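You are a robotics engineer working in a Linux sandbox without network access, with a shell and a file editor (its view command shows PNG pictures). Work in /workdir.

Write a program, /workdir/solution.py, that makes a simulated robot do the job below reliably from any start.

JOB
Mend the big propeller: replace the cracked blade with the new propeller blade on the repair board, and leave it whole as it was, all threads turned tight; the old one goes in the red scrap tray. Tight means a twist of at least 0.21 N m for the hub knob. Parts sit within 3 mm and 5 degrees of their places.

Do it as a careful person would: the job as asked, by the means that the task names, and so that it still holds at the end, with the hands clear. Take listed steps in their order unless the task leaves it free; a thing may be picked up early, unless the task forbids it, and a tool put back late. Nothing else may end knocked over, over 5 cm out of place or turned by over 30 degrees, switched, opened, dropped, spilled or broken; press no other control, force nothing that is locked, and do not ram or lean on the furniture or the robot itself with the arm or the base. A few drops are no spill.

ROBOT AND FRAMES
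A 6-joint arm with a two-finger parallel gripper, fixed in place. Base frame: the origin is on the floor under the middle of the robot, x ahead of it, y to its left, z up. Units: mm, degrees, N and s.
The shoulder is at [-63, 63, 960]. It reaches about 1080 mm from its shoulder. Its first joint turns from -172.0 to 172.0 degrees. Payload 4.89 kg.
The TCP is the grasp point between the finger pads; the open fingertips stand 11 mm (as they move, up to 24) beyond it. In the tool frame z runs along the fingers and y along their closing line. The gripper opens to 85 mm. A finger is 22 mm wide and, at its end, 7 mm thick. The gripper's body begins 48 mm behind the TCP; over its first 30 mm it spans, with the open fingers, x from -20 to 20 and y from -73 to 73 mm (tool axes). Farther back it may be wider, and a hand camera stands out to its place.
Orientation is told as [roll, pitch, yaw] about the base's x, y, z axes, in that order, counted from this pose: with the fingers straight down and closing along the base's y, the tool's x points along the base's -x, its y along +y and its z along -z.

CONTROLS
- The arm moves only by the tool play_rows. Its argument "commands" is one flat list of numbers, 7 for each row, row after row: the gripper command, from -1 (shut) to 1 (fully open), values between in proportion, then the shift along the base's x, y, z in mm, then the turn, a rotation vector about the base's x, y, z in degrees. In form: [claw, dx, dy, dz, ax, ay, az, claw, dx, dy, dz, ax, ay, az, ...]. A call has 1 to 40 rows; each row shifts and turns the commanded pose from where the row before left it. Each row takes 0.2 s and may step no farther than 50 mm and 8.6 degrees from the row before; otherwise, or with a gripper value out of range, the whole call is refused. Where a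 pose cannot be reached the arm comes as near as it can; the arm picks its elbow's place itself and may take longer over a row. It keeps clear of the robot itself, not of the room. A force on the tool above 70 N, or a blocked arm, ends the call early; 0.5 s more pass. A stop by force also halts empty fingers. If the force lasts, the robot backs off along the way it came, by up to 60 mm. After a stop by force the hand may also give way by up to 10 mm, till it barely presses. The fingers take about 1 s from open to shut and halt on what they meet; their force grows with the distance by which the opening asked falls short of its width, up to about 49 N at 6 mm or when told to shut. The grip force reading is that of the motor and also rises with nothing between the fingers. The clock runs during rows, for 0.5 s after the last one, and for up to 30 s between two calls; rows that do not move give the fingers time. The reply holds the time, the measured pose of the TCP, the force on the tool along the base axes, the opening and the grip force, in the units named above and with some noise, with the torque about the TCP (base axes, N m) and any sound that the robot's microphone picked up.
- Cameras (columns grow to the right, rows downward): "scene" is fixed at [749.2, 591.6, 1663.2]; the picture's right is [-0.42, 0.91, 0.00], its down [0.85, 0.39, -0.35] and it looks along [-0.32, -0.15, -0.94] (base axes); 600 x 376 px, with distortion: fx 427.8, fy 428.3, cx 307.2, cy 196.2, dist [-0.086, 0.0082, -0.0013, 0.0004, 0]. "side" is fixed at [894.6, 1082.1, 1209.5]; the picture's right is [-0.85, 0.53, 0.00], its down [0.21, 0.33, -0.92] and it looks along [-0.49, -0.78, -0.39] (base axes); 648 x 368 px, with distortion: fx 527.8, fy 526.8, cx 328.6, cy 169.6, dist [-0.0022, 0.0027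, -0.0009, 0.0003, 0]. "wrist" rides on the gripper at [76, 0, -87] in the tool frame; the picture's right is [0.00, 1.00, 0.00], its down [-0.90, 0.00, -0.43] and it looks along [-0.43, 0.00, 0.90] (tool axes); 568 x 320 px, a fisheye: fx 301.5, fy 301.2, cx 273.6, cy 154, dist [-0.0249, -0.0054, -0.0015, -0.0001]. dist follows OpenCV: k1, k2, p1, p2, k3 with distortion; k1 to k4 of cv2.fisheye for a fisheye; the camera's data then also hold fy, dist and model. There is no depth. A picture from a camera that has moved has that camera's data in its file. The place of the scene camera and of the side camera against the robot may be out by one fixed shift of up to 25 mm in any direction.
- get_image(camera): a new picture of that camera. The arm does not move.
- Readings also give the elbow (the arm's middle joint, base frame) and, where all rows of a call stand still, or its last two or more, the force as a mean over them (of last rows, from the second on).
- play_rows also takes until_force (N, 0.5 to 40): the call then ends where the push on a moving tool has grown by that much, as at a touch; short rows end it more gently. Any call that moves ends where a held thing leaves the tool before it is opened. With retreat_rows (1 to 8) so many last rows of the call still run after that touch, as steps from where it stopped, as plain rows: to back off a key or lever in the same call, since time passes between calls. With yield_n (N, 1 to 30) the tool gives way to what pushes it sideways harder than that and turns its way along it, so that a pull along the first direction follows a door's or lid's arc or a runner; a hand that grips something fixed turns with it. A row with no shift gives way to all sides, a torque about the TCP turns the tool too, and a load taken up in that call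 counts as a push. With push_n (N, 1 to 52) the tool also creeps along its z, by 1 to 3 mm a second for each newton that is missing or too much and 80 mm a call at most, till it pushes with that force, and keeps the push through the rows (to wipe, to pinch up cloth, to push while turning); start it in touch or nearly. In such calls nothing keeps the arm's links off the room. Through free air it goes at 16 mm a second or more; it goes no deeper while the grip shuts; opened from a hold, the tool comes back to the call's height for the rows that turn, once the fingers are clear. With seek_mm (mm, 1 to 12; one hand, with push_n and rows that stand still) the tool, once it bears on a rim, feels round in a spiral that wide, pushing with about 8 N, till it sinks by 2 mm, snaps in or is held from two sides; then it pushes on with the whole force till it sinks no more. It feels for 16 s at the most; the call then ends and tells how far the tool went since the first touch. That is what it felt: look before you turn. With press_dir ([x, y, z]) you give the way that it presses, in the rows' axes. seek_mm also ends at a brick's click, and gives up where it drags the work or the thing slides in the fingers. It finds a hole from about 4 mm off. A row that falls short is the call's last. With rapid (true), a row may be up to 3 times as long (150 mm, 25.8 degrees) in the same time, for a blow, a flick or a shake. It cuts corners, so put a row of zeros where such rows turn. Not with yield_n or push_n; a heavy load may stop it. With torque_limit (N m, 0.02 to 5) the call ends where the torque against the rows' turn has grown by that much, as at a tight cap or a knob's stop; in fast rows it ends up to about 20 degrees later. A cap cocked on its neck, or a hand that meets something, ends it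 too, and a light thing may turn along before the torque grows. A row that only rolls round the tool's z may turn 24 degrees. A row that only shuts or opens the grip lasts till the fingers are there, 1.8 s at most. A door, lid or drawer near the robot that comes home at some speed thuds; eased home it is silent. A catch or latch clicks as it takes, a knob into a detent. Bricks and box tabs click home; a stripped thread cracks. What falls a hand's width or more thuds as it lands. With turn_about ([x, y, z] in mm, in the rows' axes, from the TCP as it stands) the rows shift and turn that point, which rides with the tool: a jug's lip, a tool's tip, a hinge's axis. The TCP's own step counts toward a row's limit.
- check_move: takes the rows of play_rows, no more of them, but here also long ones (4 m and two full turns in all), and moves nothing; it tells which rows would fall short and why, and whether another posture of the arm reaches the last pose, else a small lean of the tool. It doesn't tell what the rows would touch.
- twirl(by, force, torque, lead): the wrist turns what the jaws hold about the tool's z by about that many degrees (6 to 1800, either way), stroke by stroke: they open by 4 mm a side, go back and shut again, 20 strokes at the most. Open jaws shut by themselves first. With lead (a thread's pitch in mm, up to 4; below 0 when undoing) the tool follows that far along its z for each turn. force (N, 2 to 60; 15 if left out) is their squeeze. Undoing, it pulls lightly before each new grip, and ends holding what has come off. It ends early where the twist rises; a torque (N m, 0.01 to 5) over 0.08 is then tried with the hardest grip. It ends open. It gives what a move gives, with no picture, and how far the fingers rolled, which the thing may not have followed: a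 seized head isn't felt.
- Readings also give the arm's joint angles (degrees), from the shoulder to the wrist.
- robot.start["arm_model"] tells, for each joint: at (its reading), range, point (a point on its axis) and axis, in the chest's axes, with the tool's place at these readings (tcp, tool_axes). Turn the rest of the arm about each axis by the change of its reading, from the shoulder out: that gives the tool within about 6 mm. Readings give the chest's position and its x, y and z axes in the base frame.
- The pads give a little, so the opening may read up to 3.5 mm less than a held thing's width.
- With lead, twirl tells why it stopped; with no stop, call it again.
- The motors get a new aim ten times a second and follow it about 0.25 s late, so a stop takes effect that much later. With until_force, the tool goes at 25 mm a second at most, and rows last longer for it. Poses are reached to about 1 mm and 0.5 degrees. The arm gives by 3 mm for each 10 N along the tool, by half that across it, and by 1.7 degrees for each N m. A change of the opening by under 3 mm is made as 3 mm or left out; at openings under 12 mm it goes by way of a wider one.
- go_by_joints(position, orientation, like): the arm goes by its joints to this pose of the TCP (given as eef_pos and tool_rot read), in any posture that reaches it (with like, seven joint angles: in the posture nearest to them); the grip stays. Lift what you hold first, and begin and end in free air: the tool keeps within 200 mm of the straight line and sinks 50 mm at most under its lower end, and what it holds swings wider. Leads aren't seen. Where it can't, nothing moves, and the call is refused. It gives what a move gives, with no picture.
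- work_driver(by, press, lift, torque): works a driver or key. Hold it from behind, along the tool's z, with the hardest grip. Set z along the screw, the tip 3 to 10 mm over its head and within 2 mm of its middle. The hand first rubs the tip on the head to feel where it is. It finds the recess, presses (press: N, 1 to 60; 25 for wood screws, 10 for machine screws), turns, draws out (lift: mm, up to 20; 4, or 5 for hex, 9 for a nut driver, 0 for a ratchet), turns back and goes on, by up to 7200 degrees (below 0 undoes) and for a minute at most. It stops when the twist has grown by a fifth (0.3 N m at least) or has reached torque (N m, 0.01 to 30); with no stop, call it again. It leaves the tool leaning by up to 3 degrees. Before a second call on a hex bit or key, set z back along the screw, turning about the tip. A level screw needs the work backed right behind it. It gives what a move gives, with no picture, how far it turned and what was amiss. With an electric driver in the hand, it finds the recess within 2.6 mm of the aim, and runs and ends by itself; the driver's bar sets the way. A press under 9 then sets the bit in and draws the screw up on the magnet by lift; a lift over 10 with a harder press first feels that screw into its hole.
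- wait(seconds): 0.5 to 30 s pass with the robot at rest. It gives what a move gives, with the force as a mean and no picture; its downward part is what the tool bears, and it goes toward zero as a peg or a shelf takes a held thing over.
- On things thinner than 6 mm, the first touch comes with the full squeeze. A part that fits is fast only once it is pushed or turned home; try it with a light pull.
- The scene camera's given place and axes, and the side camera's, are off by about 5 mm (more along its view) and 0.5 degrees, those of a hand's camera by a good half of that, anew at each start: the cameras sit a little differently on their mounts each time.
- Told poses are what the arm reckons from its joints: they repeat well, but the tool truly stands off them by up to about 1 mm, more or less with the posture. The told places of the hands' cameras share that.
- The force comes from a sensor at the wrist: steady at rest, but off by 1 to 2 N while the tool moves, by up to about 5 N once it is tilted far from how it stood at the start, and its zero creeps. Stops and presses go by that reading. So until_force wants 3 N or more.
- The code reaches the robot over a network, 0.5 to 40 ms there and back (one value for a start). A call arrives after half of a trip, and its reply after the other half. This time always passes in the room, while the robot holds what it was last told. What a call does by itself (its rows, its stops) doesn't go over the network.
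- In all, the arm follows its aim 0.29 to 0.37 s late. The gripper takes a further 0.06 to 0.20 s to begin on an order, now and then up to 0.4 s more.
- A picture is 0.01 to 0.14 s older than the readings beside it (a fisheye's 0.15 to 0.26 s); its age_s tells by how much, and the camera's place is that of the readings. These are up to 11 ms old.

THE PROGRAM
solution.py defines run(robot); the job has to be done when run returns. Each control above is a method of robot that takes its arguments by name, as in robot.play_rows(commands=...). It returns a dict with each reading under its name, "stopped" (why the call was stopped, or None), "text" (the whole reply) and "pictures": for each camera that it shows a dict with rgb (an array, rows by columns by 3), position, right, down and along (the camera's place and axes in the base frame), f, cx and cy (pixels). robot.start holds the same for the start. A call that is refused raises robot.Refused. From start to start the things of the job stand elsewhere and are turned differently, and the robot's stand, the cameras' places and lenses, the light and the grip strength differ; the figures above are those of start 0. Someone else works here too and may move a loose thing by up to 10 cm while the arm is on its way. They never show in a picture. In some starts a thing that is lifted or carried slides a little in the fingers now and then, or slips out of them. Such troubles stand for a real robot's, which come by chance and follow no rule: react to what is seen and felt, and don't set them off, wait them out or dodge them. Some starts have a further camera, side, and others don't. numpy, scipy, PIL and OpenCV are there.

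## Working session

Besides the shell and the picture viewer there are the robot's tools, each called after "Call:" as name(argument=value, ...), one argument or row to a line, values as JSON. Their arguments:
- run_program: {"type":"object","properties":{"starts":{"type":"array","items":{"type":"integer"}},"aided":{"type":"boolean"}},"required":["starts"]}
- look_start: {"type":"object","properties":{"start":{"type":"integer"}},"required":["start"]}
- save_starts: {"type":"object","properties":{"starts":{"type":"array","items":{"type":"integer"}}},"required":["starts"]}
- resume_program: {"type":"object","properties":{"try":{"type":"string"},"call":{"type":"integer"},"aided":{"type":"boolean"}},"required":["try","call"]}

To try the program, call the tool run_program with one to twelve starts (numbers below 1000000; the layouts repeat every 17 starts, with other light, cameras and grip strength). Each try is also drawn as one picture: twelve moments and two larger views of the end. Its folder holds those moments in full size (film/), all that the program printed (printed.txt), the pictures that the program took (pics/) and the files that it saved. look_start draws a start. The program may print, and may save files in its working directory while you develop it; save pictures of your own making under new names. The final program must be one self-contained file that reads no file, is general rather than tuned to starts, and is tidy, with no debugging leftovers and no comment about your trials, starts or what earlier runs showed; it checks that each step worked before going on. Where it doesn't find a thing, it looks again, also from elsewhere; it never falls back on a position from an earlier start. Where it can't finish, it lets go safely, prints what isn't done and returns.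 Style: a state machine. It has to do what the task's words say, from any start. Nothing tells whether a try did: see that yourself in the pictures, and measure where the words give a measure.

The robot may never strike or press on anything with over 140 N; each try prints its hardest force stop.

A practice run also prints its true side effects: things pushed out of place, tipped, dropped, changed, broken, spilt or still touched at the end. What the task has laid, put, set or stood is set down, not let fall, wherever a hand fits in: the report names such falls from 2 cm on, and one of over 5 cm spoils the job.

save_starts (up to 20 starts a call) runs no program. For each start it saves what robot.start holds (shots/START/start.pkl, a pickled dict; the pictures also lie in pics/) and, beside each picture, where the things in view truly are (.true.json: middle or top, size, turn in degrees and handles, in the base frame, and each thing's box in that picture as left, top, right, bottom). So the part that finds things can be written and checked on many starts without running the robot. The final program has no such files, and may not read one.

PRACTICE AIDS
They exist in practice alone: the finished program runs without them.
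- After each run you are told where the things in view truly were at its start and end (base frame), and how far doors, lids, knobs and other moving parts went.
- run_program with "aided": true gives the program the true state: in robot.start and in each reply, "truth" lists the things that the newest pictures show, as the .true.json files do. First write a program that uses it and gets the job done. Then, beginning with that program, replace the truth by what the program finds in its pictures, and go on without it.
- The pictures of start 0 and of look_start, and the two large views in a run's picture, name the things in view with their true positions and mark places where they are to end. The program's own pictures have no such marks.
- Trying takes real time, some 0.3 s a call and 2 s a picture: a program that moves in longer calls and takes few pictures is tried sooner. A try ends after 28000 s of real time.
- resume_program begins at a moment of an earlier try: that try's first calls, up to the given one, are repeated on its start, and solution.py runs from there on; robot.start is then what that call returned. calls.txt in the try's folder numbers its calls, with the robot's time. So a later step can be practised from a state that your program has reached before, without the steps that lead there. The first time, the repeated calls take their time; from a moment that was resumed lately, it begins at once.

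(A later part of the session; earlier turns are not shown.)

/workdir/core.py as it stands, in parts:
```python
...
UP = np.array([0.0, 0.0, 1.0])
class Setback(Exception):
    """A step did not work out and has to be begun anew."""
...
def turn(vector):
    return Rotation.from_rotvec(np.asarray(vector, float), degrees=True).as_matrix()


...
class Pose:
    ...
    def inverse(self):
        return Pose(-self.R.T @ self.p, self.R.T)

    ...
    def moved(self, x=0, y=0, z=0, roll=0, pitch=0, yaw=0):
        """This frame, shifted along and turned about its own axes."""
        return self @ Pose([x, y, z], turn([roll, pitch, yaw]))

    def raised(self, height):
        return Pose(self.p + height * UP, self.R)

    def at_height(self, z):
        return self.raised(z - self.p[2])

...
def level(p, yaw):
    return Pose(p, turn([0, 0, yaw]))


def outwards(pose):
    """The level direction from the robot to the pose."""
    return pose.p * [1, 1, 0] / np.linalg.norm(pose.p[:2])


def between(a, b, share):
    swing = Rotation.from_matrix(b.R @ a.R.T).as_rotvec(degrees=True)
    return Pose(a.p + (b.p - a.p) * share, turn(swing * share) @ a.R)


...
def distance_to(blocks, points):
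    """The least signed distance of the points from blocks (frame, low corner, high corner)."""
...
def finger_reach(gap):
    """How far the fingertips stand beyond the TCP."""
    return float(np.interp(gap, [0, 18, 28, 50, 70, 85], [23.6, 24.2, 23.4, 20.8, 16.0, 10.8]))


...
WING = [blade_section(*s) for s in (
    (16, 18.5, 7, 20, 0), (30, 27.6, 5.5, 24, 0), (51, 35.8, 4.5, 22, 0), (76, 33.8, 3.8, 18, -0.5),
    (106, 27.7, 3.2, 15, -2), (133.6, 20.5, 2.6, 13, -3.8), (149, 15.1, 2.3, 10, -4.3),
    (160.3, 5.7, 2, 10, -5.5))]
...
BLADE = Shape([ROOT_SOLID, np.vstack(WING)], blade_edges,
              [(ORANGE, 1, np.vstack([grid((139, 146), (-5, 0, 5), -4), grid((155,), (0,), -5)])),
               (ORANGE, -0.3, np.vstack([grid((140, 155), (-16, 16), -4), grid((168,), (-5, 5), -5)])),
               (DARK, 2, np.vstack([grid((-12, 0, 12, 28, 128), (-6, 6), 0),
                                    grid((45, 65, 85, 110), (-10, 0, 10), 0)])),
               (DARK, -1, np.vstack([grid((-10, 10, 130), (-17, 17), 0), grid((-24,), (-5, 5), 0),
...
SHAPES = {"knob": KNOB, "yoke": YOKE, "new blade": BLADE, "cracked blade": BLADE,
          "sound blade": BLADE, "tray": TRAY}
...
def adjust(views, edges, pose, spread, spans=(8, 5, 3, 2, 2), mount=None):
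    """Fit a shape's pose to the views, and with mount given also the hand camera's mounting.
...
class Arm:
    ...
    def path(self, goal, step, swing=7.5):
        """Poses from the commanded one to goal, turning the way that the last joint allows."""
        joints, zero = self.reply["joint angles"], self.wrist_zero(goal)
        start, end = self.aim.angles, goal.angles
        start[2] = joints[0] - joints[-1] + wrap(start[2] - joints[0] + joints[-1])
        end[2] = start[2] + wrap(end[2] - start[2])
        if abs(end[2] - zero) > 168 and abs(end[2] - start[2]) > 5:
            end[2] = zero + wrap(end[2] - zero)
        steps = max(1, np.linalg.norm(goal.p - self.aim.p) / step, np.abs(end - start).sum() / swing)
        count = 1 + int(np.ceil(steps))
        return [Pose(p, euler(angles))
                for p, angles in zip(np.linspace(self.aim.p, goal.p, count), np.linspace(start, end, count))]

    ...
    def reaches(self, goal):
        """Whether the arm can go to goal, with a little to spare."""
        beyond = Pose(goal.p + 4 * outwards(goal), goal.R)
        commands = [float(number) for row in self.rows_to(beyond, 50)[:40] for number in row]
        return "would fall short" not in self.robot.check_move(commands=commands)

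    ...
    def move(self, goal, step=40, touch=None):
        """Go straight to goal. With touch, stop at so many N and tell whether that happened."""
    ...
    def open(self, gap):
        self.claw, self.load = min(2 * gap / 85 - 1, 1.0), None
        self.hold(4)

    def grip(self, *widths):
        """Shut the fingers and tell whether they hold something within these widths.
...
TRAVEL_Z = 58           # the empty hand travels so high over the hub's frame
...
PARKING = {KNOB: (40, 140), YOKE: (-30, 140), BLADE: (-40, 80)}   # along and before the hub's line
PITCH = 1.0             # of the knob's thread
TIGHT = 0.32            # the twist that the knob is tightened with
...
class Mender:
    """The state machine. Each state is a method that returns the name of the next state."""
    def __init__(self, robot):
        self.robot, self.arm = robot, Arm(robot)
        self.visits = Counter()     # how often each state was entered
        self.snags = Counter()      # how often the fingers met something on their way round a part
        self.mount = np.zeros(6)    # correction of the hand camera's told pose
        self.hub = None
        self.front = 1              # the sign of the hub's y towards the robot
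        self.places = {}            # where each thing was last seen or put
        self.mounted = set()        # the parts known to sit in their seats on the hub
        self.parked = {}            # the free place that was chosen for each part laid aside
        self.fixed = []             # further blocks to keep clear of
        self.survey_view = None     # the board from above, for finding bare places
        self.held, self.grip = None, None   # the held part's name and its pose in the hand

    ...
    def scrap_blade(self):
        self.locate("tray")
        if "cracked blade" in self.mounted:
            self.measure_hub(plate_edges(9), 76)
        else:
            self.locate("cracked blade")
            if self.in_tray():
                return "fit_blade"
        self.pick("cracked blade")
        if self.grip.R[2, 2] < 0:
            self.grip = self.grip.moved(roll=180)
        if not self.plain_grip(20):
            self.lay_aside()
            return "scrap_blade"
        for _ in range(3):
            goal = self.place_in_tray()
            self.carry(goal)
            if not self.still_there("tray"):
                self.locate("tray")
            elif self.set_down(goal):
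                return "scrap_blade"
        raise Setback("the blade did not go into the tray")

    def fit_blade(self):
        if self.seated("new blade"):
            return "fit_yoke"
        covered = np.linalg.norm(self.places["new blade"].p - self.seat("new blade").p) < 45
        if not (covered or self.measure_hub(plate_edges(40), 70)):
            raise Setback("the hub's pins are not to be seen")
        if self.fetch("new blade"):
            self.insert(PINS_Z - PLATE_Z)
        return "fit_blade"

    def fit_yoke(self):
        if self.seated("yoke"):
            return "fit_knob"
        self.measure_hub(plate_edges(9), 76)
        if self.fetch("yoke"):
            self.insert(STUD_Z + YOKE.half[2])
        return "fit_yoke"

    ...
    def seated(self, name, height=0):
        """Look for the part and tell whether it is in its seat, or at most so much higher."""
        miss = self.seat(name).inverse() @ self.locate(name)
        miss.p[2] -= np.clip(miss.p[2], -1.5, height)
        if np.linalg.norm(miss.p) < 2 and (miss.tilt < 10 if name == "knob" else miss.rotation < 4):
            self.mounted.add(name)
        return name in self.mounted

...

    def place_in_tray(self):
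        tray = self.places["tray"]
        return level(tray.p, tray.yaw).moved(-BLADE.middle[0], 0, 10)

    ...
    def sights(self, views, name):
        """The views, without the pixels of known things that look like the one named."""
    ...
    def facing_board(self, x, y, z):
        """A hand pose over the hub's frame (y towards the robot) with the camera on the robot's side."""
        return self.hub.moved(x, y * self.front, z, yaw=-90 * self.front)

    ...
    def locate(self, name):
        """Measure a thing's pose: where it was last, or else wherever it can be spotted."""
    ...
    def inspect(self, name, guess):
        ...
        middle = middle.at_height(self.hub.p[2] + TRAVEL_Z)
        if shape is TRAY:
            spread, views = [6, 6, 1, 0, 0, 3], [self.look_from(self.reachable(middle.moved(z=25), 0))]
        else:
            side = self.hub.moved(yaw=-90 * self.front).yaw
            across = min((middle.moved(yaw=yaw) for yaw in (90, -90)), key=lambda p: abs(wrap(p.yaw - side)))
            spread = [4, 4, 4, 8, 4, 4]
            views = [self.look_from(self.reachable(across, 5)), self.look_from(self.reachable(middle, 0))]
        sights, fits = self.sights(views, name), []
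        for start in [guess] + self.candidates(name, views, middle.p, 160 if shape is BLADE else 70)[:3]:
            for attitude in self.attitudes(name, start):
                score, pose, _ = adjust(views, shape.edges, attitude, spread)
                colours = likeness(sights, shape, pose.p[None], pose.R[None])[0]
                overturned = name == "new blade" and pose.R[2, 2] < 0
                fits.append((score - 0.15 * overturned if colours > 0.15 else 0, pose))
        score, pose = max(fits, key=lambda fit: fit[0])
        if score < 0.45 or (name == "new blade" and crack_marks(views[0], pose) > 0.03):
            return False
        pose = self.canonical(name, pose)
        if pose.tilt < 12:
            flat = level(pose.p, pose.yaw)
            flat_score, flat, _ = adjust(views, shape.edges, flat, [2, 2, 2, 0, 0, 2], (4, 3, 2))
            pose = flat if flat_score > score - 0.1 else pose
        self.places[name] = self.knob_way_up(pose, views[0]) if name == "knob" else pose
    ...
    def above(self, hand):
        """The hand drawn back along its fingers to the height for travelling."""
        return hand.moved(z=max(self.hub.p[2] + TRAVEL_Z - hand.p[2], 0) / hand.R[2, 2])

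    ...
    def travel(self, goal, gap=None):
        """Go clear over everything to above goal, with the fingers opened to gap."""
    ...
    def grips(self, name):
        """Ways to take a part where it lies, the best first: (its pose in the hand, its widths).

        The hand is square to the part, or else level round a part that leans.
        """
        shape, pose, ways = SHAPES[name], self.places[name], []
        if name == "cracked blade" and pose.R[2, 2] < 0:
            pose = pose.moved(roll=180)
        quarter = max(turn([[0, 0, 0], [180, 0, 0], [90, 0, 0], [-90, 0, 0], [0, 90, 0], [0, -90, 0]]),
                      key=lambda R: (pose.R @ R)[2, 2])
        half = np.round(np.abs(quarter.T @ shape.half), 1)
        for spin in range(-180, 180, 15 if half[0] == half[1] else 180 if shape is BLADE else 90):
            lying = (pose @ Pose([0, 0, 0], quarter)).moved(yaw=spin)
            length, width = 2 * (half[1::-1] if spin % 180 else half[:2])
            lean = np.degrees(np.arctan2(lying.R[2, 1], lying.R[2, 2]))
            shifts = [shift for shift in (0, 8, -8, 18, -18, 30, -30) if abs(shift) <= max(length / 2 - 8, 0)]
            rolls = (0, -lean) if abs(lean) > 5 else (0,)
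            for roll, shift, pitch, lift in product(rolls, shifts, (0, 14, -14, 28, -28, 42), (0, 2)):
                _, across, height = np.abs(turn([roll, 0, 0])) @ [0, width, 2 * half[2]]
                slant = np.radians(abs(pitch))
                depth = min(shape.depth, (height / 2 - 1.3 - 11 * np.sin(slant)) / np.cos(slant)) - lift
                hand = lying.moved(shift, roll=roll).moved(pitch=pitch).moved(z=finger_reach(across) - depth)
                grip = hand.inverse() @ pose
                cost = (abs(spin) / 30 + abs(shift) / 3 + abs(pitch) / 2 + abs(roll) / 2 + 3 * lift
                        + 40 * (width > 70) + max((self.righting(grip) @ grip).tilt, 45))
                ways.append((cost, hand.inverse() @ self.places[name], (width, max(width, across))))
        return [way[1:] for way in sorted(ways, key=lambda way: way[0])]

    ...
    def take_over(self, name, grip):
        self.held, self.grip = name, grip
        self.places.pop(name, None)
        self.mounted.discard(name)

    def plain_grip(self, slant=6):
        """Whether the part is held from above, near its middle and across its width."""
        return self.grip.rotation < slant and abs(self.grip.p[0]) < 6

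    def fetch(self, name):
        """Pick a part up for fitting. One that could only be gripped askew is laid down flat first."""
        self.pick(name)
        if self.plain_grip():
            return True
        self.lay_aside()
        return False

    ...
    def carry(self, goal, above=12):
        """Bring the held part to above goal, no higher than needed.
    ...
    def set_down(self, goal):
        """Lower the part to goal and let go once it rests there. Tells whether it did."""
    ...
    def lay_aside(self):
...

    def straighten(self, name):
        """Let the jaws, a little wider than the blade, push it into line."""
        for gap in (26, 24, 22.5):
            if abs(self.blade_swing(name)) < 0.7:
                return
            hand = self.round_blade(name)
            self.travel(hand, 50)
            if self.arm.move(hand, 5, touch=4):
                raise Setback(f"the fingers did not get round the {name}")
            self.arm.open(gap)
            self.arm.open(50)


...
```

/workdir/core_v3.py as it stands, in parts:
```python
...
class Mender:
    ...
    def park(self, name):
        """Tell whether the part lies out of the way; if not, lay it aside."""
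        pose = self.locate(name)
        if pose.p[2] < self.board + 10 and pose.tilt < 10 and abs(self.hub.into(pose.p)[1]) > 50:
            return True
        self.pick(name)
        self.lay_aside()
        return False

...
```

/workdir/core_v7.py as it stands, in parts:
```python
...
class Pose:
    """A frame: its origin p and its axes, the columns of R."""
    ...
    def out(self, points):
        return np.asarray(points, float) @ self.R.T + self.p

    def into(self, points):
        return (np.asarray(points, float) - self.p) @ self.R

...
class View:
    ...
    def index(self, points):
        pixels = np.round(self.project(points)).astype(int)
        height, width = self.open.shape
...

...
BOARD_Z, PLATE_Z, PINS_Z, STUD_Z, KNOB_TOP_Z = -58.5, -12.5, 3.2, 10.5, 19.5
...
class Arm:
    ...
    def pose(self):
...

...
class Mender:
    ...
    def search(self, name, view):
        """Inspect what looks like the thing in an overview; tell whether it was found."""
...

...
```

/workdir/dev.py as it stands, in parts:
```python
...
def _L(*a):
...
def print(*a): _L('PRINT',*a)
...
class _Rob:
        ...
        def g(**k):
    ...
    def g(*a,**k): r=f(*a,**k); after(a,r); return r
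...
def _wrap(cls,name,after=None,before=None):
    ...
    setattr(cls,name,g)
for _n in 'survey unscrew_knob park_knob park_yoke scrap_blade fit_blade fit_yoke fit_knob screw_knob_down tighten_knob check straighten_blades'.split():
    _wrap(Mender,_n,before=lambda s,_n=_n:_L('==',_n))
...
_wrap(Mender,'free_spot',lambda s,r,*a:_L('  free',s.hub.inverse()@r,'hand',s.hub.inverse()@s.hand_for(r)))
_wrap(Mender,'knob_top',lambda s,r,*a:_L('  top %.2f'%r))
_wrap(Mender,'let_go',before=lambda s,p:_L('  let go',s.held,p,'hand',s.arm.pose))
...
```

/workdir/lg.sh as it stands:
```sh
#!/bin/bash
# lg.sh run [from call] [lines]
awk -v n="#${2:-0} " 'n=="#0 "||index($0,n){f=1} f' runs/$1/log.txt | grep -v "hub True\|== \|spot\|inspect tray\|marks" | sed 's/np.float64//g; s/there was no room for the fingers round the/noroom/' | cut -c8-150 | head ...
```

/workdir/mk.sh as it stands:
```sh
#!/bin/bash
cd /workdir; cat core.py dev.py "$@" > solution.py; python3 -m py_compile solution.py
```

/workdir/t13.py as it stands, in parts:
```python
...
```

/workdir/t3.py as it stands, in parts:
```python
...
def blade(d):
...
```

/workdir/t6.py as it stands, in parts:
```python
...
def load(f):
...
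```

```bash
cd /workdir
grep -h -A12 '"repair board"' shots/*/pics/*scene.true.json | tr -d ' \n' | cut -c1-300; echo
cat > t14.py <<'EOF'
from t6 import *
import cv2
for f in ['runs/038_start71/i982.pkl','runs/038_start71/i953.pkl','runs/035_start46/'+sorted([x.split('/')[-1] for x in glob.glob('runs/035_start46/i*.pkl')])[-22]]:
    d,v=load(f); hub=Pose(*d['hub']); front=1 if hub.into([0,0,0])[1]>0 else -1
    u=hub.into(v.pose.p); print(f,np.round(u),front)
    for z in (BOARD_Z,BOARD_Z-12):
        vs=np.arange(160,215,2.); P=hub.out(np.c_[np.full(len(vs),-20 if '953' not in f else 120),front*vs,np.full(len(vs),z)])
        print(z,' '.join('%d:%d'%(a,b) for a,b in zip(vs,v.rgb[v.index(P)][:,2])))
EOF
python3 t14.py; grep -h "inspect cracked blade True" runs/0{16,17,18,19,20,21,22,23,24,25,36,37,38}_*/log.txt | python3 -c "
import sys,re,collections
c=collections.Counter()
for l in sys.stdin:
    m=re.search(r'\|(\S+) .*tilt (\d+)',l)
    if m: c[(abs(float(m[1]))>90,int(m[2])>90)]+=1
print('fit flipped, truly flipped',c)"
```

```text
{"time_s":0.0,"things":[{"name":"propellerblade","centre":[635.0,532.0,812.0],"size":[177.0,33.0,12.0],"yaw":135.0,"tilt":0,"foot_top_z":[806.0,819.0],"box":[344,259,420,293]},{"name":"propellerblade","centre":[497.0,500.0,778.0],"size":[177.0,33.0,12.0],"yaw":-45.0,"tilt":0,"foot_top_z":[772.0,785.

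runs/038_start71/i982.pkl [-31. -75. 147.] -1
-58.5 160:158 162:166 164:166 166:166 168:156 170:148 172:141 174:137 176:149 178:150 180:146 182:145 184:145 186:144 188:144 190:144 192:143 194:139 196:137 198:140 200:135 202:138 204:137 206:119 208:122 210:126 212:126 214:122
-70.5 160:141 162:141 164:154 166:163 168:169 170:168 172:163 174:154 176:147 178:141 180:138 182:150 184:152 186:148 188:146 190:148 192:145 194:144 196:145 198:145 200:141 202:138 204:139 206:138 208:135 210:139 212:139 214:119
runs/038_start71/i953.pkl [134. -46. 147.] -1
-58.5 160:6 162:7 164:5 166:6 168:8 170:12 172:24 174:78 176:133 178:151 180:154 182:153 184:151 186:151 188:149 190:146 192:145 194:148 196:147 198:142 200:147 202:154 204:131 206:113 208:113 210:113 212:113 214:105
-70.5 160:20 162:13 164:8 166:5 168:7 170:5 172:8 174:6 176:10 178:14 180:47 182:104 184:148 186:150 188:152 190:154 192:151 194:150 196:149 198:148 200:144 202:149 204:147 206:142 208:147 210:153 212:147 214:120
runs/035_start46/i225.pkl [-106. -143.  141.] -1
-58.5 160:99 162:103 164:105 166:103 168:100 170:94 172:96 174:88 176:60 178:59 180:62 182:64 184:64 186:67 188:69 190:67 192:65 194:70 196:69 198:68 200:69 202:69 204:70 206:74 208:83 210:87 212:91 214:88
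-70.5 160:97 162:105 164:105 166:103 168:101 170:100 172:98 174:97 176:84 178:62 180:61 182:67 184:69 186:68 188:66 190:72 192:71 194:72 196:71 198:72 200:73 202:72 204:74 206:72 208:70 210:80 212:89 214:89
fit flipped, truly flipped Counter({(False, False): 168, (True, True): 110, (False, True): 18})
```

```bash
cd /workdir && python3 - <<'EOF'
s=open('core.py').read()
def rep(a,b):
    global s
    assert s.count(a)==1,(s.count(a),a); s=s.replace(a,b)
rep('''def outwards(pose):''','''def face_up(pose):
    """The pose, rolled over about its x if its z points down."""
    return pose.moved(roll=180) if pose.R[2, 2] < 0 else pose


def outwards(pose):''')
rep('''        """Poses from the commanded one to goal, turning the way that the last joint allows."""
        joints, zero''','''        """Poses from the commanded one to goal. An upright hand turns the way that the last joint allows."""
        steps = max(1, np.linalg.norm(goal.p - self.aim.p) / step)
        if max(self.aim.tilt, goal.tilt) > 75:
            count = 1 + int(np.ceil(max(steps, (self.aim.inverse() @ goal).rotation / swing)))
            return [between(self.aim, goal, share) for share in np.linspace(0, 1, count)]
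        joints, zero''')
rep('''        steps = max(1, np.linalg.norm(goal.p - self.aim.p) / step, np.abs(end - start).sum() / swing)
        count = 1 + int(np.ceil(steps))
''','''        count = 1 + int(np.ceil(max(steps, np.abs(end - start).sum() / swing)))
''')
rep('''PITCH = 1.0 ''','''EDGE = 175              # the board's front edge lies so far before the hub's line
PITCH = 1.0 ''')
rep('''        self.held, self.grip = None, None ''','''        self.close_ups = []         # the views of the thing that was inspected last
        self.held, self.grip = None, None ''')
rep('''        if self.grip.R[2, 2] < 0:
            self.grip = self.grip.moved(roll=180)
        if not self.plain_grip(20):
            self.lay_aside()''','''        if not self.plain_grip(20):
            self.lay_aside()''')
rep('''        if self.seated("new blade"):
            return "fit_yoke"
''','''        if self.seated("new blade"):
            return "fit_yoke" if self.droops() else "turn_blade_over"
''')
rep('''    def fit_yoke(self):
''','''    def turn_blade_over(self):
        """Lay the new blade with its root over the board's front edge, and roll it over there."""
        self.locate("new blade")
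        if self.fetch("new blade"):
            blocks, column = self.blocks(), np.vstack([BLADE.shell + z * UP for z in (0, 20, 40, 60)])
            places = [self.facing_board(x, EDGE + 8, BOARD_Z + 6) for x in range(-270, 271, 10)]
            goal = max(places, key=lambda place: distance_to(blocks, place.out(column)))
            self.carry(goal)
            if not self.set_down(goal):
                raise Setback("the blade did not come to rest at the board's edge")
            self.roll_over(self.locate("new blade"))
        return "fit_blade"

    def fit_yoke(self):
''')
rep('''        miss = self.seat(name).inverse() @ self.locate(name)
''','''        pose = self.locate(name)
        miss = self.seat(name).inverse() @ (pose if name == "knob" else face_up(pose))
''')
rep('''    def place_in_tray(self):''','''    def droops(self):
        """Whether the new blade, just inspected in its seat, bends down. Upside down it does not."""
        seat = self.seat("new blade")
        pose = adjust(self.close_ups, wing_edges, seat, [1, 0.5, 0.3, 1, 2, 2], (12, 8, 5, 3, 2))[1]
        return seat.into(pose.out(WING[-1]))[:, 2].mean() < -3.2

    def place_in_tray(self):''')
rep('''        sights, fits = self.sights(views, name), []
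''','''        self.close_ups, sights, fits = views, self.sights(views, name), []
''')
rep('''                overturned = name == "new blade" and pose.R[2, 2] < 0
                fits.append((score - 0.15 * overturned if colours > 0.15 else 0, pose))
''','''                fits.append((score if colours > 0.15 else 0, pose))
''')
rep('''        if name == "cracked blade" and pose.R[2, 2] < 0:
            pose = pose.moved(roll=180)
''','''        if shape is BLADE:
            pose = face_up(pose)
''')
rep('''        self.held, self.grip = name, grip
''','''        self.held, self.grip = name, face_up(grip) if SHAPES[name] is BLADE else grip
''')
rep('''    def straighten(self, name):''','''    def roll_over(self, blade):
        """With the hand lying level before the table, take an overhanging root end on and turn it."""
        root = level(blade.p, blade.yaw)
        upright = self.above(root.moved(-80))
        hand, over = (root.moved(roll=roll).moved(pitch=-90).moved(z=finger_reach(BLADE.width) - 2)
                      for roll in (0, 168))
        lying = Pose(upright.p, hand.R)
        self.travel(upright, 30)
        if not self.arm.reaches(lying):
            raise Setback("the hand cannot lie level before the table")
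        try:
            self.arm.move(lying)
            if (self.arm.move(hand.moved(z=35), 10, touch=6) or self.arm.move(hand, 3, touch=6)
                    or not self.arm.grip(BLADE.width)):
                raise Setback("the fingers did not get round the blade's root")
            self.arm.move(hand.raised(30), 5)
            self.arm.move(over.raised(30))
            self.arm.move(over.raised(-4), 2, touch=4)
            self.arm.move(self.arm.aim.raised(2))
        finally:
            self.arm.open(28)
            self.arm.move(self.arm.aim.moved(z=40), 10)
            for pose in (Pose(upright.p, self.arm.aim.R), lying, upright):
                self.arm.move(pose)

    def straighten(self, name):''')
open('core.py','w').write(s)
d=open('dev.py').read()
if 'turn_blade_over' not in d:
    d=d.replace("fit_blade fit_yoke","fit_blade turn_blade_over fit_yoke")
    d=d.replace("_wrap(Mender,'knob_top'","_wrap(Mender,'droops',lambda s,r:_L('  droops',r,_S,'%.1f'%s.seat('new blade').into(adjust(s.close_ups,wing_edges,s.seat('new blade'),[1,.5,.3,1,2,2],(12,8,5,3,2))[1].out(WING[-1]))[:,2].mean()))\n_wrap(Mender,'knob_top'")
    open('dev.py','w').write(d)
EOF
cat > flip0.py <<'EOF'


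# ================= practice: turn the spare blade over twice, straight after the survey
Mender.unscrew_knob=lambda s:'turn_blade_over'
def _fb(s):
    if s.visits['fit_blade']<2: return 'turn_blade_over'
    s.locate('new blade'); return 'done'
Mender.fit_blade=_fb
TRIES=4
_wrap(Arm,'move',lambda s,r,g,*a:g.tilt>75 and _L('    lying',np.round(_M[0].hub.into(s.pose.p),1),'j',[round(j) for j in s.reply['joint angles']],'elbow z',s.reply['elbow'][2],'gap',s.gap))
EOF
./mk.sh flip0.py; awk 'length>110' core.py
```

```text
(no output)
```

Call:
run_program(
  starts=[1713,1720,1721,1717],
  aided=true,
)

```text
start 1713: the program ran to its end; ended at 244 s after 214 calls; force stops 0; side effects: none; picture: runs/042_start1713/film.png
truly, at the start (base frame, mm): propeller blade middle [599.0, 567.0, 812.0], turned 135.0 degrees; propeller blade middle [461.0, 536.0, 778.0], turned -45.0 degrees; hub yoke middle [668.0, 499.0, 820.0], turned -45.0 degrees; hub knob middle [668.0, 499.0, 832.0], turned -45.0 degrees; cracked blade middle [737.0, 430.0, 812.0], turned -45.0 degrees; scrap top [711.0, 286.0, 766.0], turned -45.0 degrees; red scrap tray middle [711.0, 286.0, 775.0], turned -45.0 degrees
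truly, at the end (base frame, mm): propeller blade middle [600.0, 568.0, 812.0], turned 135.0 degrees; propeller blade middle [449.0, 562.0, 768.0], turned 45.0 degrees; hub yoke middle [668.0, 499.0, 820.0], turned -45.0 degrees; hub knob middle [668.0, 499.0, 832.0], turned -45.0 degrees; cracked blade middle [737.0, 430.0, 812.0], turned -45.0 degrees; scrap top [711.0, 286.0, 766.0], turned -45.0 degrees; repair board middle [626.0, 456.0, 767.0], turned -45.0 degrees; propeller stand middle [668.0, 499.0, 797.0], turned -45.0 degrees; red scrap tray middle [711.0, 286.0, 775.0], turned -45.0 degrees; aisle side heavy motor middle [256.0, 888.0, 860.0], turned to 0.0 degrees (shut 0.0, open 360.0); propeller nut middle [256.0, 888.0, 907.0], turned -45.0 degrees
truly, parts that move: aisle side small motor turns from 0 (shut) to 360 (open) degrees: 0 at the start, 0 to 0 on the way, 0 at the end; outer small motor turns from 0 (shut) to 360 (open) degrees: -0 at the start, -0 to -0 on the way, -0 at the end; battery strap turns from 0 (shut) to 150 (open) degrees: -0 at the start, -0 to -0 on the way, -0 at the end; receiver power button slides from 0 (shut) to 1 (open) mm: -0 at the start, -0 to -0 on the way, -0 at the end; receiver search button slides from 0 (shut) to 1 (open) mm: -0 at the start, -0 to -0 on the way, -0 at the end; receiver band button slides from 0 (shut) to 1 (open) mm: -0 at the start, -0 to -0 on the way, -0 at the end; inner whip aerial turns from 0 (shut) to 75 (open) degrees: -0 at the start, -0 to -0 on the way, -0 at the end; phone power button slides from 0 (shut) to 1 (open) mm: -0 at the start, -0 to -0 on the way, -0 at the end

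start 1720: the program ran to its end; ended at 190 s after 160 calls; force stops 0; side effects: none; picture: runs/042_start1720/film.png
truly, at the start (base frame, mm): propeller blade middle [705.0, 603.0, 812.0], turned 135.0 degrees; propeller blade middle [567.0, 571.0, 778.0], turned -45.0 degrees; hub yoke middle [774.0, 534.0, 820.0], turned -45.0 degrees; hub knob middle [774.0, 534.0, 832.0], turned -45.0 degrees; cracked blade middle [843.0, 465.0, 812.0], turned -45.0 degrees; scrap top [817.0, 322.0, 766.0], turned -45.0 degrees
truly, at the end (base frame, mm): propeller blade middle [705.0, 603.0, 812.0], turned 135.0 degrees; propeller blade middle [554.0, 596.0, 768.0], turned 45.0 degrees; hub yoke middle [774.0, 534.0, 820.0], turned -45.0 degrees; hub knob middle [774.0, 534.0, 832.0], turned -45.0 degrees; cracked blade middle [843.0, 465.0, 812.0], turned -45.0 degrees; scrap top [817.0, 322.0, 766.0], turned -45.0 degrees; repair board middle [732.0, 491.0, 767.0], turned -45.0 degrees; propeller stand middle [774.0, 534.0, 797.0], turned -45.0 degrees; red scrap tray middle [817.0, 322.0, 775.0], turned -45.0 degrees
truly, parts that move: aisle side small motor turns from 0 (shut) to 360 (open) degrees: 0 at the start, 0 to 0 on the way, 0 at the end; outer small motor turns from 0 (shut) to 360 (open) degrees: -0 at the start, -0 to -0 on the way, -0 at the end; battery strap turns from 0 (shut) to 150 (open) degrees: -0 at the start, -0 to -0 on the way, -0 at the end; phone stand turns from 0 (shut) to 44 (open) degrees: 44 at the start, 44 to 44 on the way, 44 at the end; receiver power button slides from 0 (shut) to 1 (open) mm: -0 at the start, -0 to -0 on the way, -0 at the end; receiver search button slides from 0 (shut) to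 1 (open) mm: -0 at the start, -0 to -0 on the way, -0 at the end; phone power button slides from 0 (shut) to 1 (open) mm: -0 at the start, -0 to -0 on the way, -0 at the end; aisle side heavy motor turns from 0 (shut) to 360 (open) degrees: 0 at the start, 0 to 0 on the way, 0 at the end

start 1721: the program ran to its end; ended at 244 s after 214 calls; force stops 0; side effects: none; picture: runs/042_start1721/film.png
truly, at the start (base frame, mm): propeller blade middle [635.0, 532.0, 812.0], turned 135.0 degrees; propeller blade middle [497.0, 500.0, 778.0], turned -45.0 degrees; hub yoke middle [704.0, 463.0, 820.0], turned -45.0 degrees; hub knob middle [704.0, 463.0, 832.0], turned -45.0 degrees; cracked blade middle [773.0, 394.0, 812.0], turned -45.0 degrees; scrap top [746.0, 251.0, 766.0], turned -45.0 degrees; red scrap tray middle [746.0, 251.0, 775.0], turned -45.0 degrees; repair board middle [661.0, 421.0, 767.0], turned -45.0 degrees
truly, at the end (base frame, mm): propeller blade middle [635.0, 532.0, 812.0], turned 135.0 degrees; propeller blade middle [485.0, 525.0, 768.0], turned 45.0 degrees; hub yoke middle [704.0, 463.0, 820.0], turned -45.0 degrees; hub knob middle [704.0, 463.0, 832.0], turned -45.0 degrees; cracked blade middle [773.0, 394.0, 812.0], turned -45.0 degrees; scrap top [746.0, 251.0, 766.0], turned -45.0 degrees; repair board middle [661.0, 421.0, 767.0], turned -45.0 degrees; propeller stand middle [704.0, 463.0, 797.0], turned -45.0 degrees; red scrap tray middle [746.0, 251.0, 775.0], turned -45.0 degrees; aisle side heavy motor middle [291.0, 853.0, 860.0], turned to 0.0 degrees (shut 0.0, open 360.0); propeller nut middle [291.0, 853.0, 907.0], turned -45.0 degrees
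truly, parts that move: aisle side small motor turns from 0 (shut) to 360 (open) degrees: 0 at the start, 0 to 0 on the way, 0 at the end; outer small motor turns from 0 (shut) to 360 (open) degrees: -0 at the start, -0 to -0 on the way, -0 at the end; battery strap turns from 0 (shut) to 150 (open) degrees: -0 at the start, -0 to -0 on the way, -0 at the end; phone stand turns from 0 (shut) to 44 (open) degrees: 44 at the start, 44 to 44 on the way, 44 at the end; receiver power button slides from 0 (shut) to 1 (open) mm: -0 at the start, -0 to -0 on the way, -0 at the end; receiver search button slides from 0 (shut) to 1 (open) mm: -0 at the start, -0 to -0 on the way, -0 at the end; phone power button slides from 0 (shut) to 1 (open) mm: -0 at the start, -0 to -0 on the way, -0 at the end; aisle side heavy motor turns from 0 (shut) to 360 (open) degrees: 0 at the start, 0 to 0 on the way, 0 at the end

start 1717: the program ran to its end; ended at 257 s after 169 calls; force stops 0; side effects: none; picture: runs/042_start1717/film.png
truly, at the start (base frame, mm): propeller blade middle [564.0, 674.0, 812.0], turned 135.0 degrees; propeller blade middle [426.0, 642.0, 778.0], turned -45.0 degrees; hub yoke middle [633.0, 605.0, 820.0], turned -45.0 degrees; hub knob middle [633.0, 605.0, 832.0], turned -45.0 degrees; cracked blade middle [702.0, 536.0, 812.0], turned -45.0 degrees; scrap top [675.0, 392.0, 766.0], turned -45.0 degrees
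truly, at the end (base frame, mm): propeller blade middle [564.0, 674.0, 812.0], turned 135.0 degrees; propeller blade middle [412.0, 669.0, 768.0], turned 46.0 degrees; hub yoke middle [633.0, 605.0, 820.0], turned -45.0 degrees; hub knob middle [633.0, 605.0, 832.0], turned -45.0 degrees; cracked blade middle [702.0, 536.0, 812.0], turned -45.0 degrees; scrap top [675.0, 392.0, 766.0], turned -45.0 degrees; repair board middle [590.0, 562.0, 767.0], turned -45.0 degrees; propeller stand middle [633.0, 605.0, 797.0], turned -45.0 degrees; aisle side small motor middle [716.0, 778.0, 857.0], turned to 0.0 degrees (shut 0.0, open 360.0); aisle side propeller middle [700.0, 785.0, 870.0], turned -45.0 degrees; aisle side heavy motor middle [220.0, 994.0, 860.0], turned to 0.0 degrees (shut 0.0, open 360.0); propeller nut middle [220.0, 994.0, 907.0], turned -45.0 degrees; phone middle [676.0, 922.0, 828.0], turned -48.0 degrees; marker sheet middle [639.0, 940.0, 753.0], its own corners [[485.0, 1037.0, 753.0], [599.0, 763.0, 753.0], [793.0, 843.0, 753.0], [679.0, 1117.0, 754.0]], 100% lying open; red scrap tray middle [675.0, 392.0, 775.0], turned -45.0 degrees; usb stick middle [424.0, 1052.0, 758.0], turned 41.0 degrees
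truly, parts that move: aisle side small motor turns from 0 (shut) to 360 (open) degrees: 0 at the start, 0 to 0 on the way, 0 at the end; outer small motor turns from 0 (shut) to 360 (open) degrees: -0 at the start, -0 to -0 on the way, -0 at the end; battery strap turns from 0 (shut) to 150 (open) degrees: -0 at the start, -0 to -0 on the way, -0 at the end; receiver band button slides from 0 (shut) to 1 (open) mm: -0 at the start, -0 to -0 on the way, -0 at the end; receiver channel button slides from 0 (shut) to 1 (open) mm: -0 at the start, -0 to -0 on the way, -0 at the end; receiver record button slides from 0 (shut) to 1 (open) mm: -0 at the start, -0 to -0 on the way, -0 at the end; inner whip aerial turns from 0 (shut) to 75 (open) degrees: -0 at the start, -0 to -0 on the way, -0 at the end; phone power button slides from 0 (shut) to 1 (open) mm: -0 at the start, -0 to -0 on the way, -0 at the end
```

```bash
cd /workdir && cp core_v7.py solution.py; ./lg.sh 042_start1713 0 200 | awk '/plan new blade/{f=1} f' | head -48
```

```text
#68   plan new blade ([-0.0 0.0 -21.5|0.0 0.0 0.0], ((18.0), (18.0)), 34)
#73   there new blade True [0.81] [409.1 587.0 777.0|-0.0 -0.0 -45.1] err [-0.7 -0.4 -1. ] yaw -45 tilt 0
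#79   grip new blade [0.79] [-0.4 0.0 -22.0|-0.0 0.7 0.0] err [-0.4 -0.2 -2.8] yaw -45 tilt 1
#83   grip new blade [0.82] [-0.1 0.1 -21.9|-0.0 1.1 -0.0] err [-1.4 -0.5 -3.3] yaw 45 tilt 1
#84     touch at [396.0 510.2 788.8|0.2 -1.1 44.8] goal z 773.1 [0.1, 0.4, 0.9]
#84   let go new blade [396.1 510.6 766.9|0.2 0.0 44.8] hand [396.0 510.2 788.8|0.2 -1.1 44.8]
#94   inspect new blade True 0.88 0.88 [396.4 510.6 767.5|0.0 0.0 44.7] err [-0.1 -0.4 -0.5] yaw 45 tilt 0
#97     short row 12 (row 12: joint 4 at its end (1 is at the shoulder); short by 1.0 mm and 7.0
#97 PRINT turn_blade_over: the hand cannot lie level before the table
#106   inspect new blade True 0.89 0.88 [396.3 510.9 767.1|0.0 0.0 44.7] err [-0.2 -0.1 -0.9] yaw 45 tilt 0
#107   plan new blade ([0.0 0.0 -21.5|0.0 0.0 0.0], ((18.0), (18.0)), 34)
#112   there new blade True [0.88] [395.9 510.6 767.1|0.0 0.0 44.6] err [-0.5 -0.5 -0.9] yaw 45 tilt 0
#118   grip new blade [1.0] [-0.8 0.3 -21.7|-0.0 0.5 -0.0] err [-0.5 -0.1 -1.8] yaw 45 tilt 1
#121   grip new blade [1.0] [-0.5 0.1 -21.8|-0.0 1.1 0.0] err [-1.1 -0.7 -3.1] yaw 45 tilt 1
#122     touch at [398.1 510.9 788.5|-0.1 -0.5 44.7] goal z 773.0 [0.4, 0.6, 1.3]
#122   let go new blade [397.8 510.7 766.7|-0.1 0.6 44.7] hand [398.1 510.9 788.5|-0.1 -0.5 44.7]
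#132   inspect new blade True 0.88 0.87 [398.2 510.7 767.5|0.0 -0.0 44.9] err [-0.4 -0.1 -0.5] yaw 45 tilt 0
#135     short row 12 (row 12: joint 4 at its end (1 is at the shoulder); short by 1.0 mm and 7.0
#135 PRINT turn_blade_over: the hand cannot lie level before the table
#144   inspect new blade True 0.88 0.87 [398.2 510.9 767.4|0.0 -0.0 44.8] err [-0.4 -0.  -0.6] yaw 45 tilt 0
#145   plan new blade ([0.0 0.0 -21.5|0.0 0.0 0.0], ((18.0), (18.0)), 34)
#150   there new blade True [0.91] [397.8 510.7 767.4|0.0 0.0 44.7] err [-0.7 -0.3 -0.6] yaw 45 tilt 0
#156   grip new blade [1.0] [-1.0 0.5 -21.6|-0.0 0.4 -0.0] err [-0.3  0.2 -1.6] yaw 45 tilt 0
#159   grip new blade [0.93] [-1.2 0.5 -21.8|-0.0 0.9 -0.0] err [-0.8 -1.  -2.8] yaw 45 tilt 0
#160     touch at [398.2 511.3 788.5|0.1 -0.4 45.0] goal z 773.0 [-0.2, 0.2, 0.5]
#160   let go new blade [397.1 510.9 766.7|0.1 0.5 45.0] hand [398.2 511.3 788.5|0.1 -0.4 45.0]
#170   inspect new blade True 0.87 0.86 [398.0 511.3 766.5|0.0 0.0 45.3] err [-1.1 -0.1 -1.5] yaw 45 tilt 0
#173     short row 12 (row 12: joint 4 at its end (1 is at the shoulder); short by 1.0 mm and 7.0
#173 PRINT turn_blade_over: the hand cannot lie level before the table
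#182   inspect new blade True 0.85 0.85 [397.8 511.4 766.3|0.0 0.0 45.3] err [-1.2 -0.1 -1.7] yaw 45 tilt 0
#183   plan new blade ([0.0 -0.0 -21.5|0.0 0.0 0.0], ((18.0), (18.0)), 34)
#188   there new blade True [0.9] [397.7 511.4 766.3|0.0 0.0 45.2] err [-1.3 -0.1 -1.7] yaw 45 tilt 0
#194   grip new blade [0.89] [0.2 0.2 -21.5|-0.0 0.6 -0.0] err [-0.5  0.1 -3. ] yaw 45 tilt 0
#198   grip new blade [0.86] [0.3 0.3 -21.5|-0.0 0.8 0.0] err [-1.1  0.5 -3.4] yaw 45 tilt 1
#199     touch at [396.9 510.5 787.7|-0.3 -1.0 45.1] goal z 772.7 [0.1, -0.3, 1.2]
#199   let go new blade [397.3 511.1 766.2|-0.3 -0.2 45.1] hand [396.9 510.5 787.7|-0.3 -1.0 45.1]
#209   inspect new blade True 0.87 0.87 [397.2 510.5 766.2|-0.0 -0.0 44.9] err [-0.5 -0.3 -1.8] yaw 45 tilt 0
#212     short row 12 (row 12: joint 4 at its end (1 is at the shoulder); short by 1.0 mm and 7.0
#212 PRINT turn_blade_over: the hand cannot lie level before the table
#214 PRINT Not done: the job stopped at 'turn blade over'; this and all later steps are left.
#214 cpu 7
```

```bash
cd /workdir && for s in 1720 1717; do ./lg.sh 042_start$s 0 200 | awk '/let go new blade/{f=1} f' | grep -v "plan\|there\|grip new" | head -34; echo; done; python3 -c "
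import pickle;d=pickle.load(open(__import__('glob').glob('shots/*/start.pkl')[0],'rb'));print([(j['at'],j['range']) for j in d['arm_model']['joints']] if 'joints' in d['arm_model'] else d['arm_model'])"
```

```text
#94   let go new blade [503.4 544.9 767.0|0.2 0.3 45.0] hand [503.1 544.4 788.0|0.2 -1.2 45.0]
#104   inspect new blade True 0.85 0.84 [503.1 544.8 766.3|0.0 -0.0 45.2] err [ 0.2  0.2 -1.7] yaw 45 tilt 0
#108     lying [-199.1 -264.7   58.4] j [35, 60, 0, 121, 271, 80, 0] elbow z 1172.0 gap 28.5
#111 PRINT turn_blade_over: the arm did not get to its goal 
#117 PRINT clearing the hand: the arm did not get to its goal 
#120 PRINT clearing the hand: the arm did not get to its goal 
#123 PRINT clearing the hand: the arm did not get to its goal 
#125 PRINT clearing the hand: the arm did not get to its goal 
#126 PRINT turn_blade_over: the arm did not get to its goal 
#128 PRINT clearing the hand: the arm did not get to its goal 
#130 PRINT clearing the hand: the arm did not get to its goal 
#132 PRINT clearing the hand: the arm did not get to its goal 
#134 PRINT clearing the hand: the arm did not get to its goal 
#135 PRINT turn_blade_over: the arm did not get to its goal 
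#137 PRINT clearing the hand: the arm did not get to its goal 
#139 PRINT clearing the hand: the arm did not get to its goal 
#141 PRINT clearing the hand: the arm did not get to its goal 
#143 PRINT clearing the hand: the arm did not get to its goal 
#144 PRINT turn_blade_over: the arm did not get to its goal 
#146 PRINT clearing the hand: the arm did not get to its goal 
#148 PRINT clearing the hand: the arm did not get to its goal 
#150 PRINT clearing the hand: the arm did not get to its goal 
#152 PRINT clearing the hand: the arm did not get to its goal 
#154 PRINT clearing the hand: the arm did not get to its goal 
#156 PRINT clearing the hand: the arm did not get to its goal 
#158 PRINT clearing the hand: the arm did not get to its goal 
#160 PRINT clearing the hand: the arm did not get to its goal 
#160 PRINT Not done: the job stopped at 'turn blade over'; this and all later steps are left.
#160 cpu 4

#84   let go new blade [361.5 617.2 768.2|0.1 0.2 45.1] hand [361.4 616.8 790.1|0.1 -0.7 45.1]
#94   inspect new blade True 0.87 0.86 [361.5 617.7 768.1|0.0 0.0 45.0] err [-0.3  1.   0.1] yaw 45 tilt 0
#98     lying [-200.5 -264.1   58.1] j [60, 60, 0, 119, 269, 105, 0] elbow z 1172.8 gap 28.5
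#99     lying [-201.3 -240.8  -53.4] j [59, 76, 0, 106, 273, 104, 0] elbow z 1060.2 gap 28.5
#100     lying [-200.8 -205.7  -53.9] j [58, 76, 0, 102, 268, 103, 0] elbow z 1060.1 gap 28.5
#102     lying [-200.7 -205.9  -24.1] j [58, 72, 0, 105, 267, 103, 0] elbow z 1090.0 gap 17.9
#103     lying [-201.  -205.9  -23.9] j [58, 72, 0, 105, 267, 103, 168] elbow z 1088.9 gap 17.9
#104     touch at [345.2 601.8 769.0|90.5 78.0 -44.5] goal z 764.1 [0.2, 3.1, -5.3]
#104     lying [-200.5 -205.7  -52.7] j [58, 76, 0, 102, 268, 103, 168] elbow z 1060.0 gap 17.9
#105     lying [-200.5 -206.   -50.9] j [58, 76, 0, 102, 268, 103, 168] elbow z 1063.0 gap 17.9
#107     lying [-201.8 -244.6  -50.3] j [59, 76, 0, 108, 273, 104, 168] elbow z 1065.0 gap 28.0
#108     lying [-200.3 -264.1   57.6] j [60, 60, 0, 119, 269, 104, 168] elbow z 1171.9 gap 28.0
#109     lying [-200.5 -264.1   57.7] j [60, 60, 0, 119, 269, 105, 0] elbow z 1171.0 gap 28.0
#118   inspect new blade True 0.87 0.87 [361.0 617.7 771.0|168.9 4.4 45.3] err [-0.2  1.1  1.4] yaw 46 tilt 167
#135     touch at [360.3 616.2 790.9|0.0 -0.3 45.2] goal z 774.4 [0.2, -0.1, 0.6]
#135   let go new blade [361.5 617.7 769.7|-0.0 0.2 45.2] hand [360.3 616.2 790.9|0.0 -0.3 45.2]
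#145   inspect new blade True 0.87 0.87 [361.0 618.4 771.1|169.0 4.5 45.3] err [-0.1  0.7  1.4] yaw 45 tilt 167
#149     lying [-201.1 -263.1   58.4] j [59, 60, 0, 119, 269, 104, 0] elbow z 1174.1 gap 30.4
#150     lying [-201.2 -241.   -51. ] j [59, 76, 0, 107, 273, 103, 0] elbow z 1063.2 gap 30.4
#151     lying [-201.  -205.2  -51.2] j [58, 76, 0, 102, 268, 102, 0] elbow z 1063.0 gap 30.4
#153     lying [-201.2 -205.4  -21.5] j [58, 72, 0, 105, 267, 102, 0] elbow z 1093.1 gap 19.5
#154     lying [-201.  -205.4  -21.5] j [57, 72, 0, 105, 267, 102, 168] elbow z 1090.9 gap 19.5
#155     touch at [345.3 602.8 768.0|91.2 77.9 -43.2] goal z 767.1 [-0.3, 3.0, -5.0]
#155     lying [-201.2 -205.   -53.7] j [57, 77, 0, 102, 269, 102, 168] elbow z 1059.0 gap 17.9
#156     lying [-201.3 -205.2  -51.9] j [57, 76, 0, 102, 268, 102, 168] elbow z 1060.9 gap 17.9
#158     lying [-202.1 -243.4  -51.7] j [59, 76, 0, 107, 273, 104, 168] elbow z 1062.9 gap 28.0
#159     lying [-200.4 -263.1   58. ] j [60, 60, 0, 119, 269, 104, 168] elbow z 1170.8 gap 28.0
#160     lying [-200.7 -263.2   57.9] j [60, 60, 0, 119, 269, 104, 0] elbow z 1171.8 gap 28.0
#169   inspect new blade True 0.85 0.85 [362.1 618.3 768.3|0.0 0.0 46.0] err [0.4 1.4 0.3] yaw 46 tilt 0
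#169 cpu 6

{'at': [68.42, 2.32, 0.0, 102.8, 105.13, 89.98, 68.45], 'range': [[-170.0, 170.0], [-95.0, 112.0], [0.0, 0.0], [2.0, 164.0], [-66.0, 273.0], [-170.0, 170.0], [-175.0, 175.0]], 'point': [[60.0, 0.0, 0.0], [-68.3, 50.7, 0.0], [-68.3, 50.7, 0.0], [59.8, 18.6, 424.7], [199.0, 370.5, 322.4], [80.9, 417.2, 322.4], [117.6, 510.2, 222.4]], 'axis': [[0.0, 0.0, 1.0], [-0.9299, 0.3677, 0.0], [0.0, 0.0, 0.0], [-0.9299, 0.3677, 0.0], [0.9299, -0.3677, 0.0], [-0.3677, -0.9299, -0.0001], [-0.0003, 0.0002, -1.0]], 'slides': [False, False, False, False, False, False, False], 'tcp': [117.6, 510.2, 80.3], 'tool_axes': [[-1.0, 0.0004, 0.0003], [0.0004, 1.0, 0.0002], [-0.0003, 0.0002, -1.0]]}
```

```bash
cd /workdir && python3 - <<'EOF'
s=open('core.py').read()
a=s.index('    def roll_over(self, blade):'); b=s.index('    def straighten(self, name):')
s=s[:a]+'''    def roll_over(self, blade):
        """Take an overhanging root end on, with the hand nearly level, and give it a half turn.

        The blade then meets the board tip first and swivels flat between the pads.
        """
        hand = level(blade.p, blade.yaw).moved(pitch=-78).moved(z=finger_reach(BLADE.width) - 3)
        over, high = hand.moved(yaw=-168), self.hub.p[2] + TRAVEL_Z
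        upright = level(hand.p, blade.yaw).at_height(high)
        self.travel(upright, 32)
        if not self.arm.reaches(hand):
            raise Setback("the hand cannot lie level before the table")
        try:
            self.arm.move(hand.at_height(high))
            if self.arm.move(hand, 5, touch=6) or not self.arm.grip(BLADE.width):
                raise Setback("the fingers did not get round the blade's root")
            self.arm.move(hand.raised(80), 10)
            self.arm.move(over.raised(80))
            self.arm.move(over, 3, touch=8)
        finally:
            self.arm.open(32)
            for pose in (self.arm.aim.at_height(high), hand.at_height(high), upright):
                self.arm.move(pose, 15)

'''+s[b:]
open('core.py','w').write(s)
EOF
./mk.sh flip0.py
```

```text
(no output)
```

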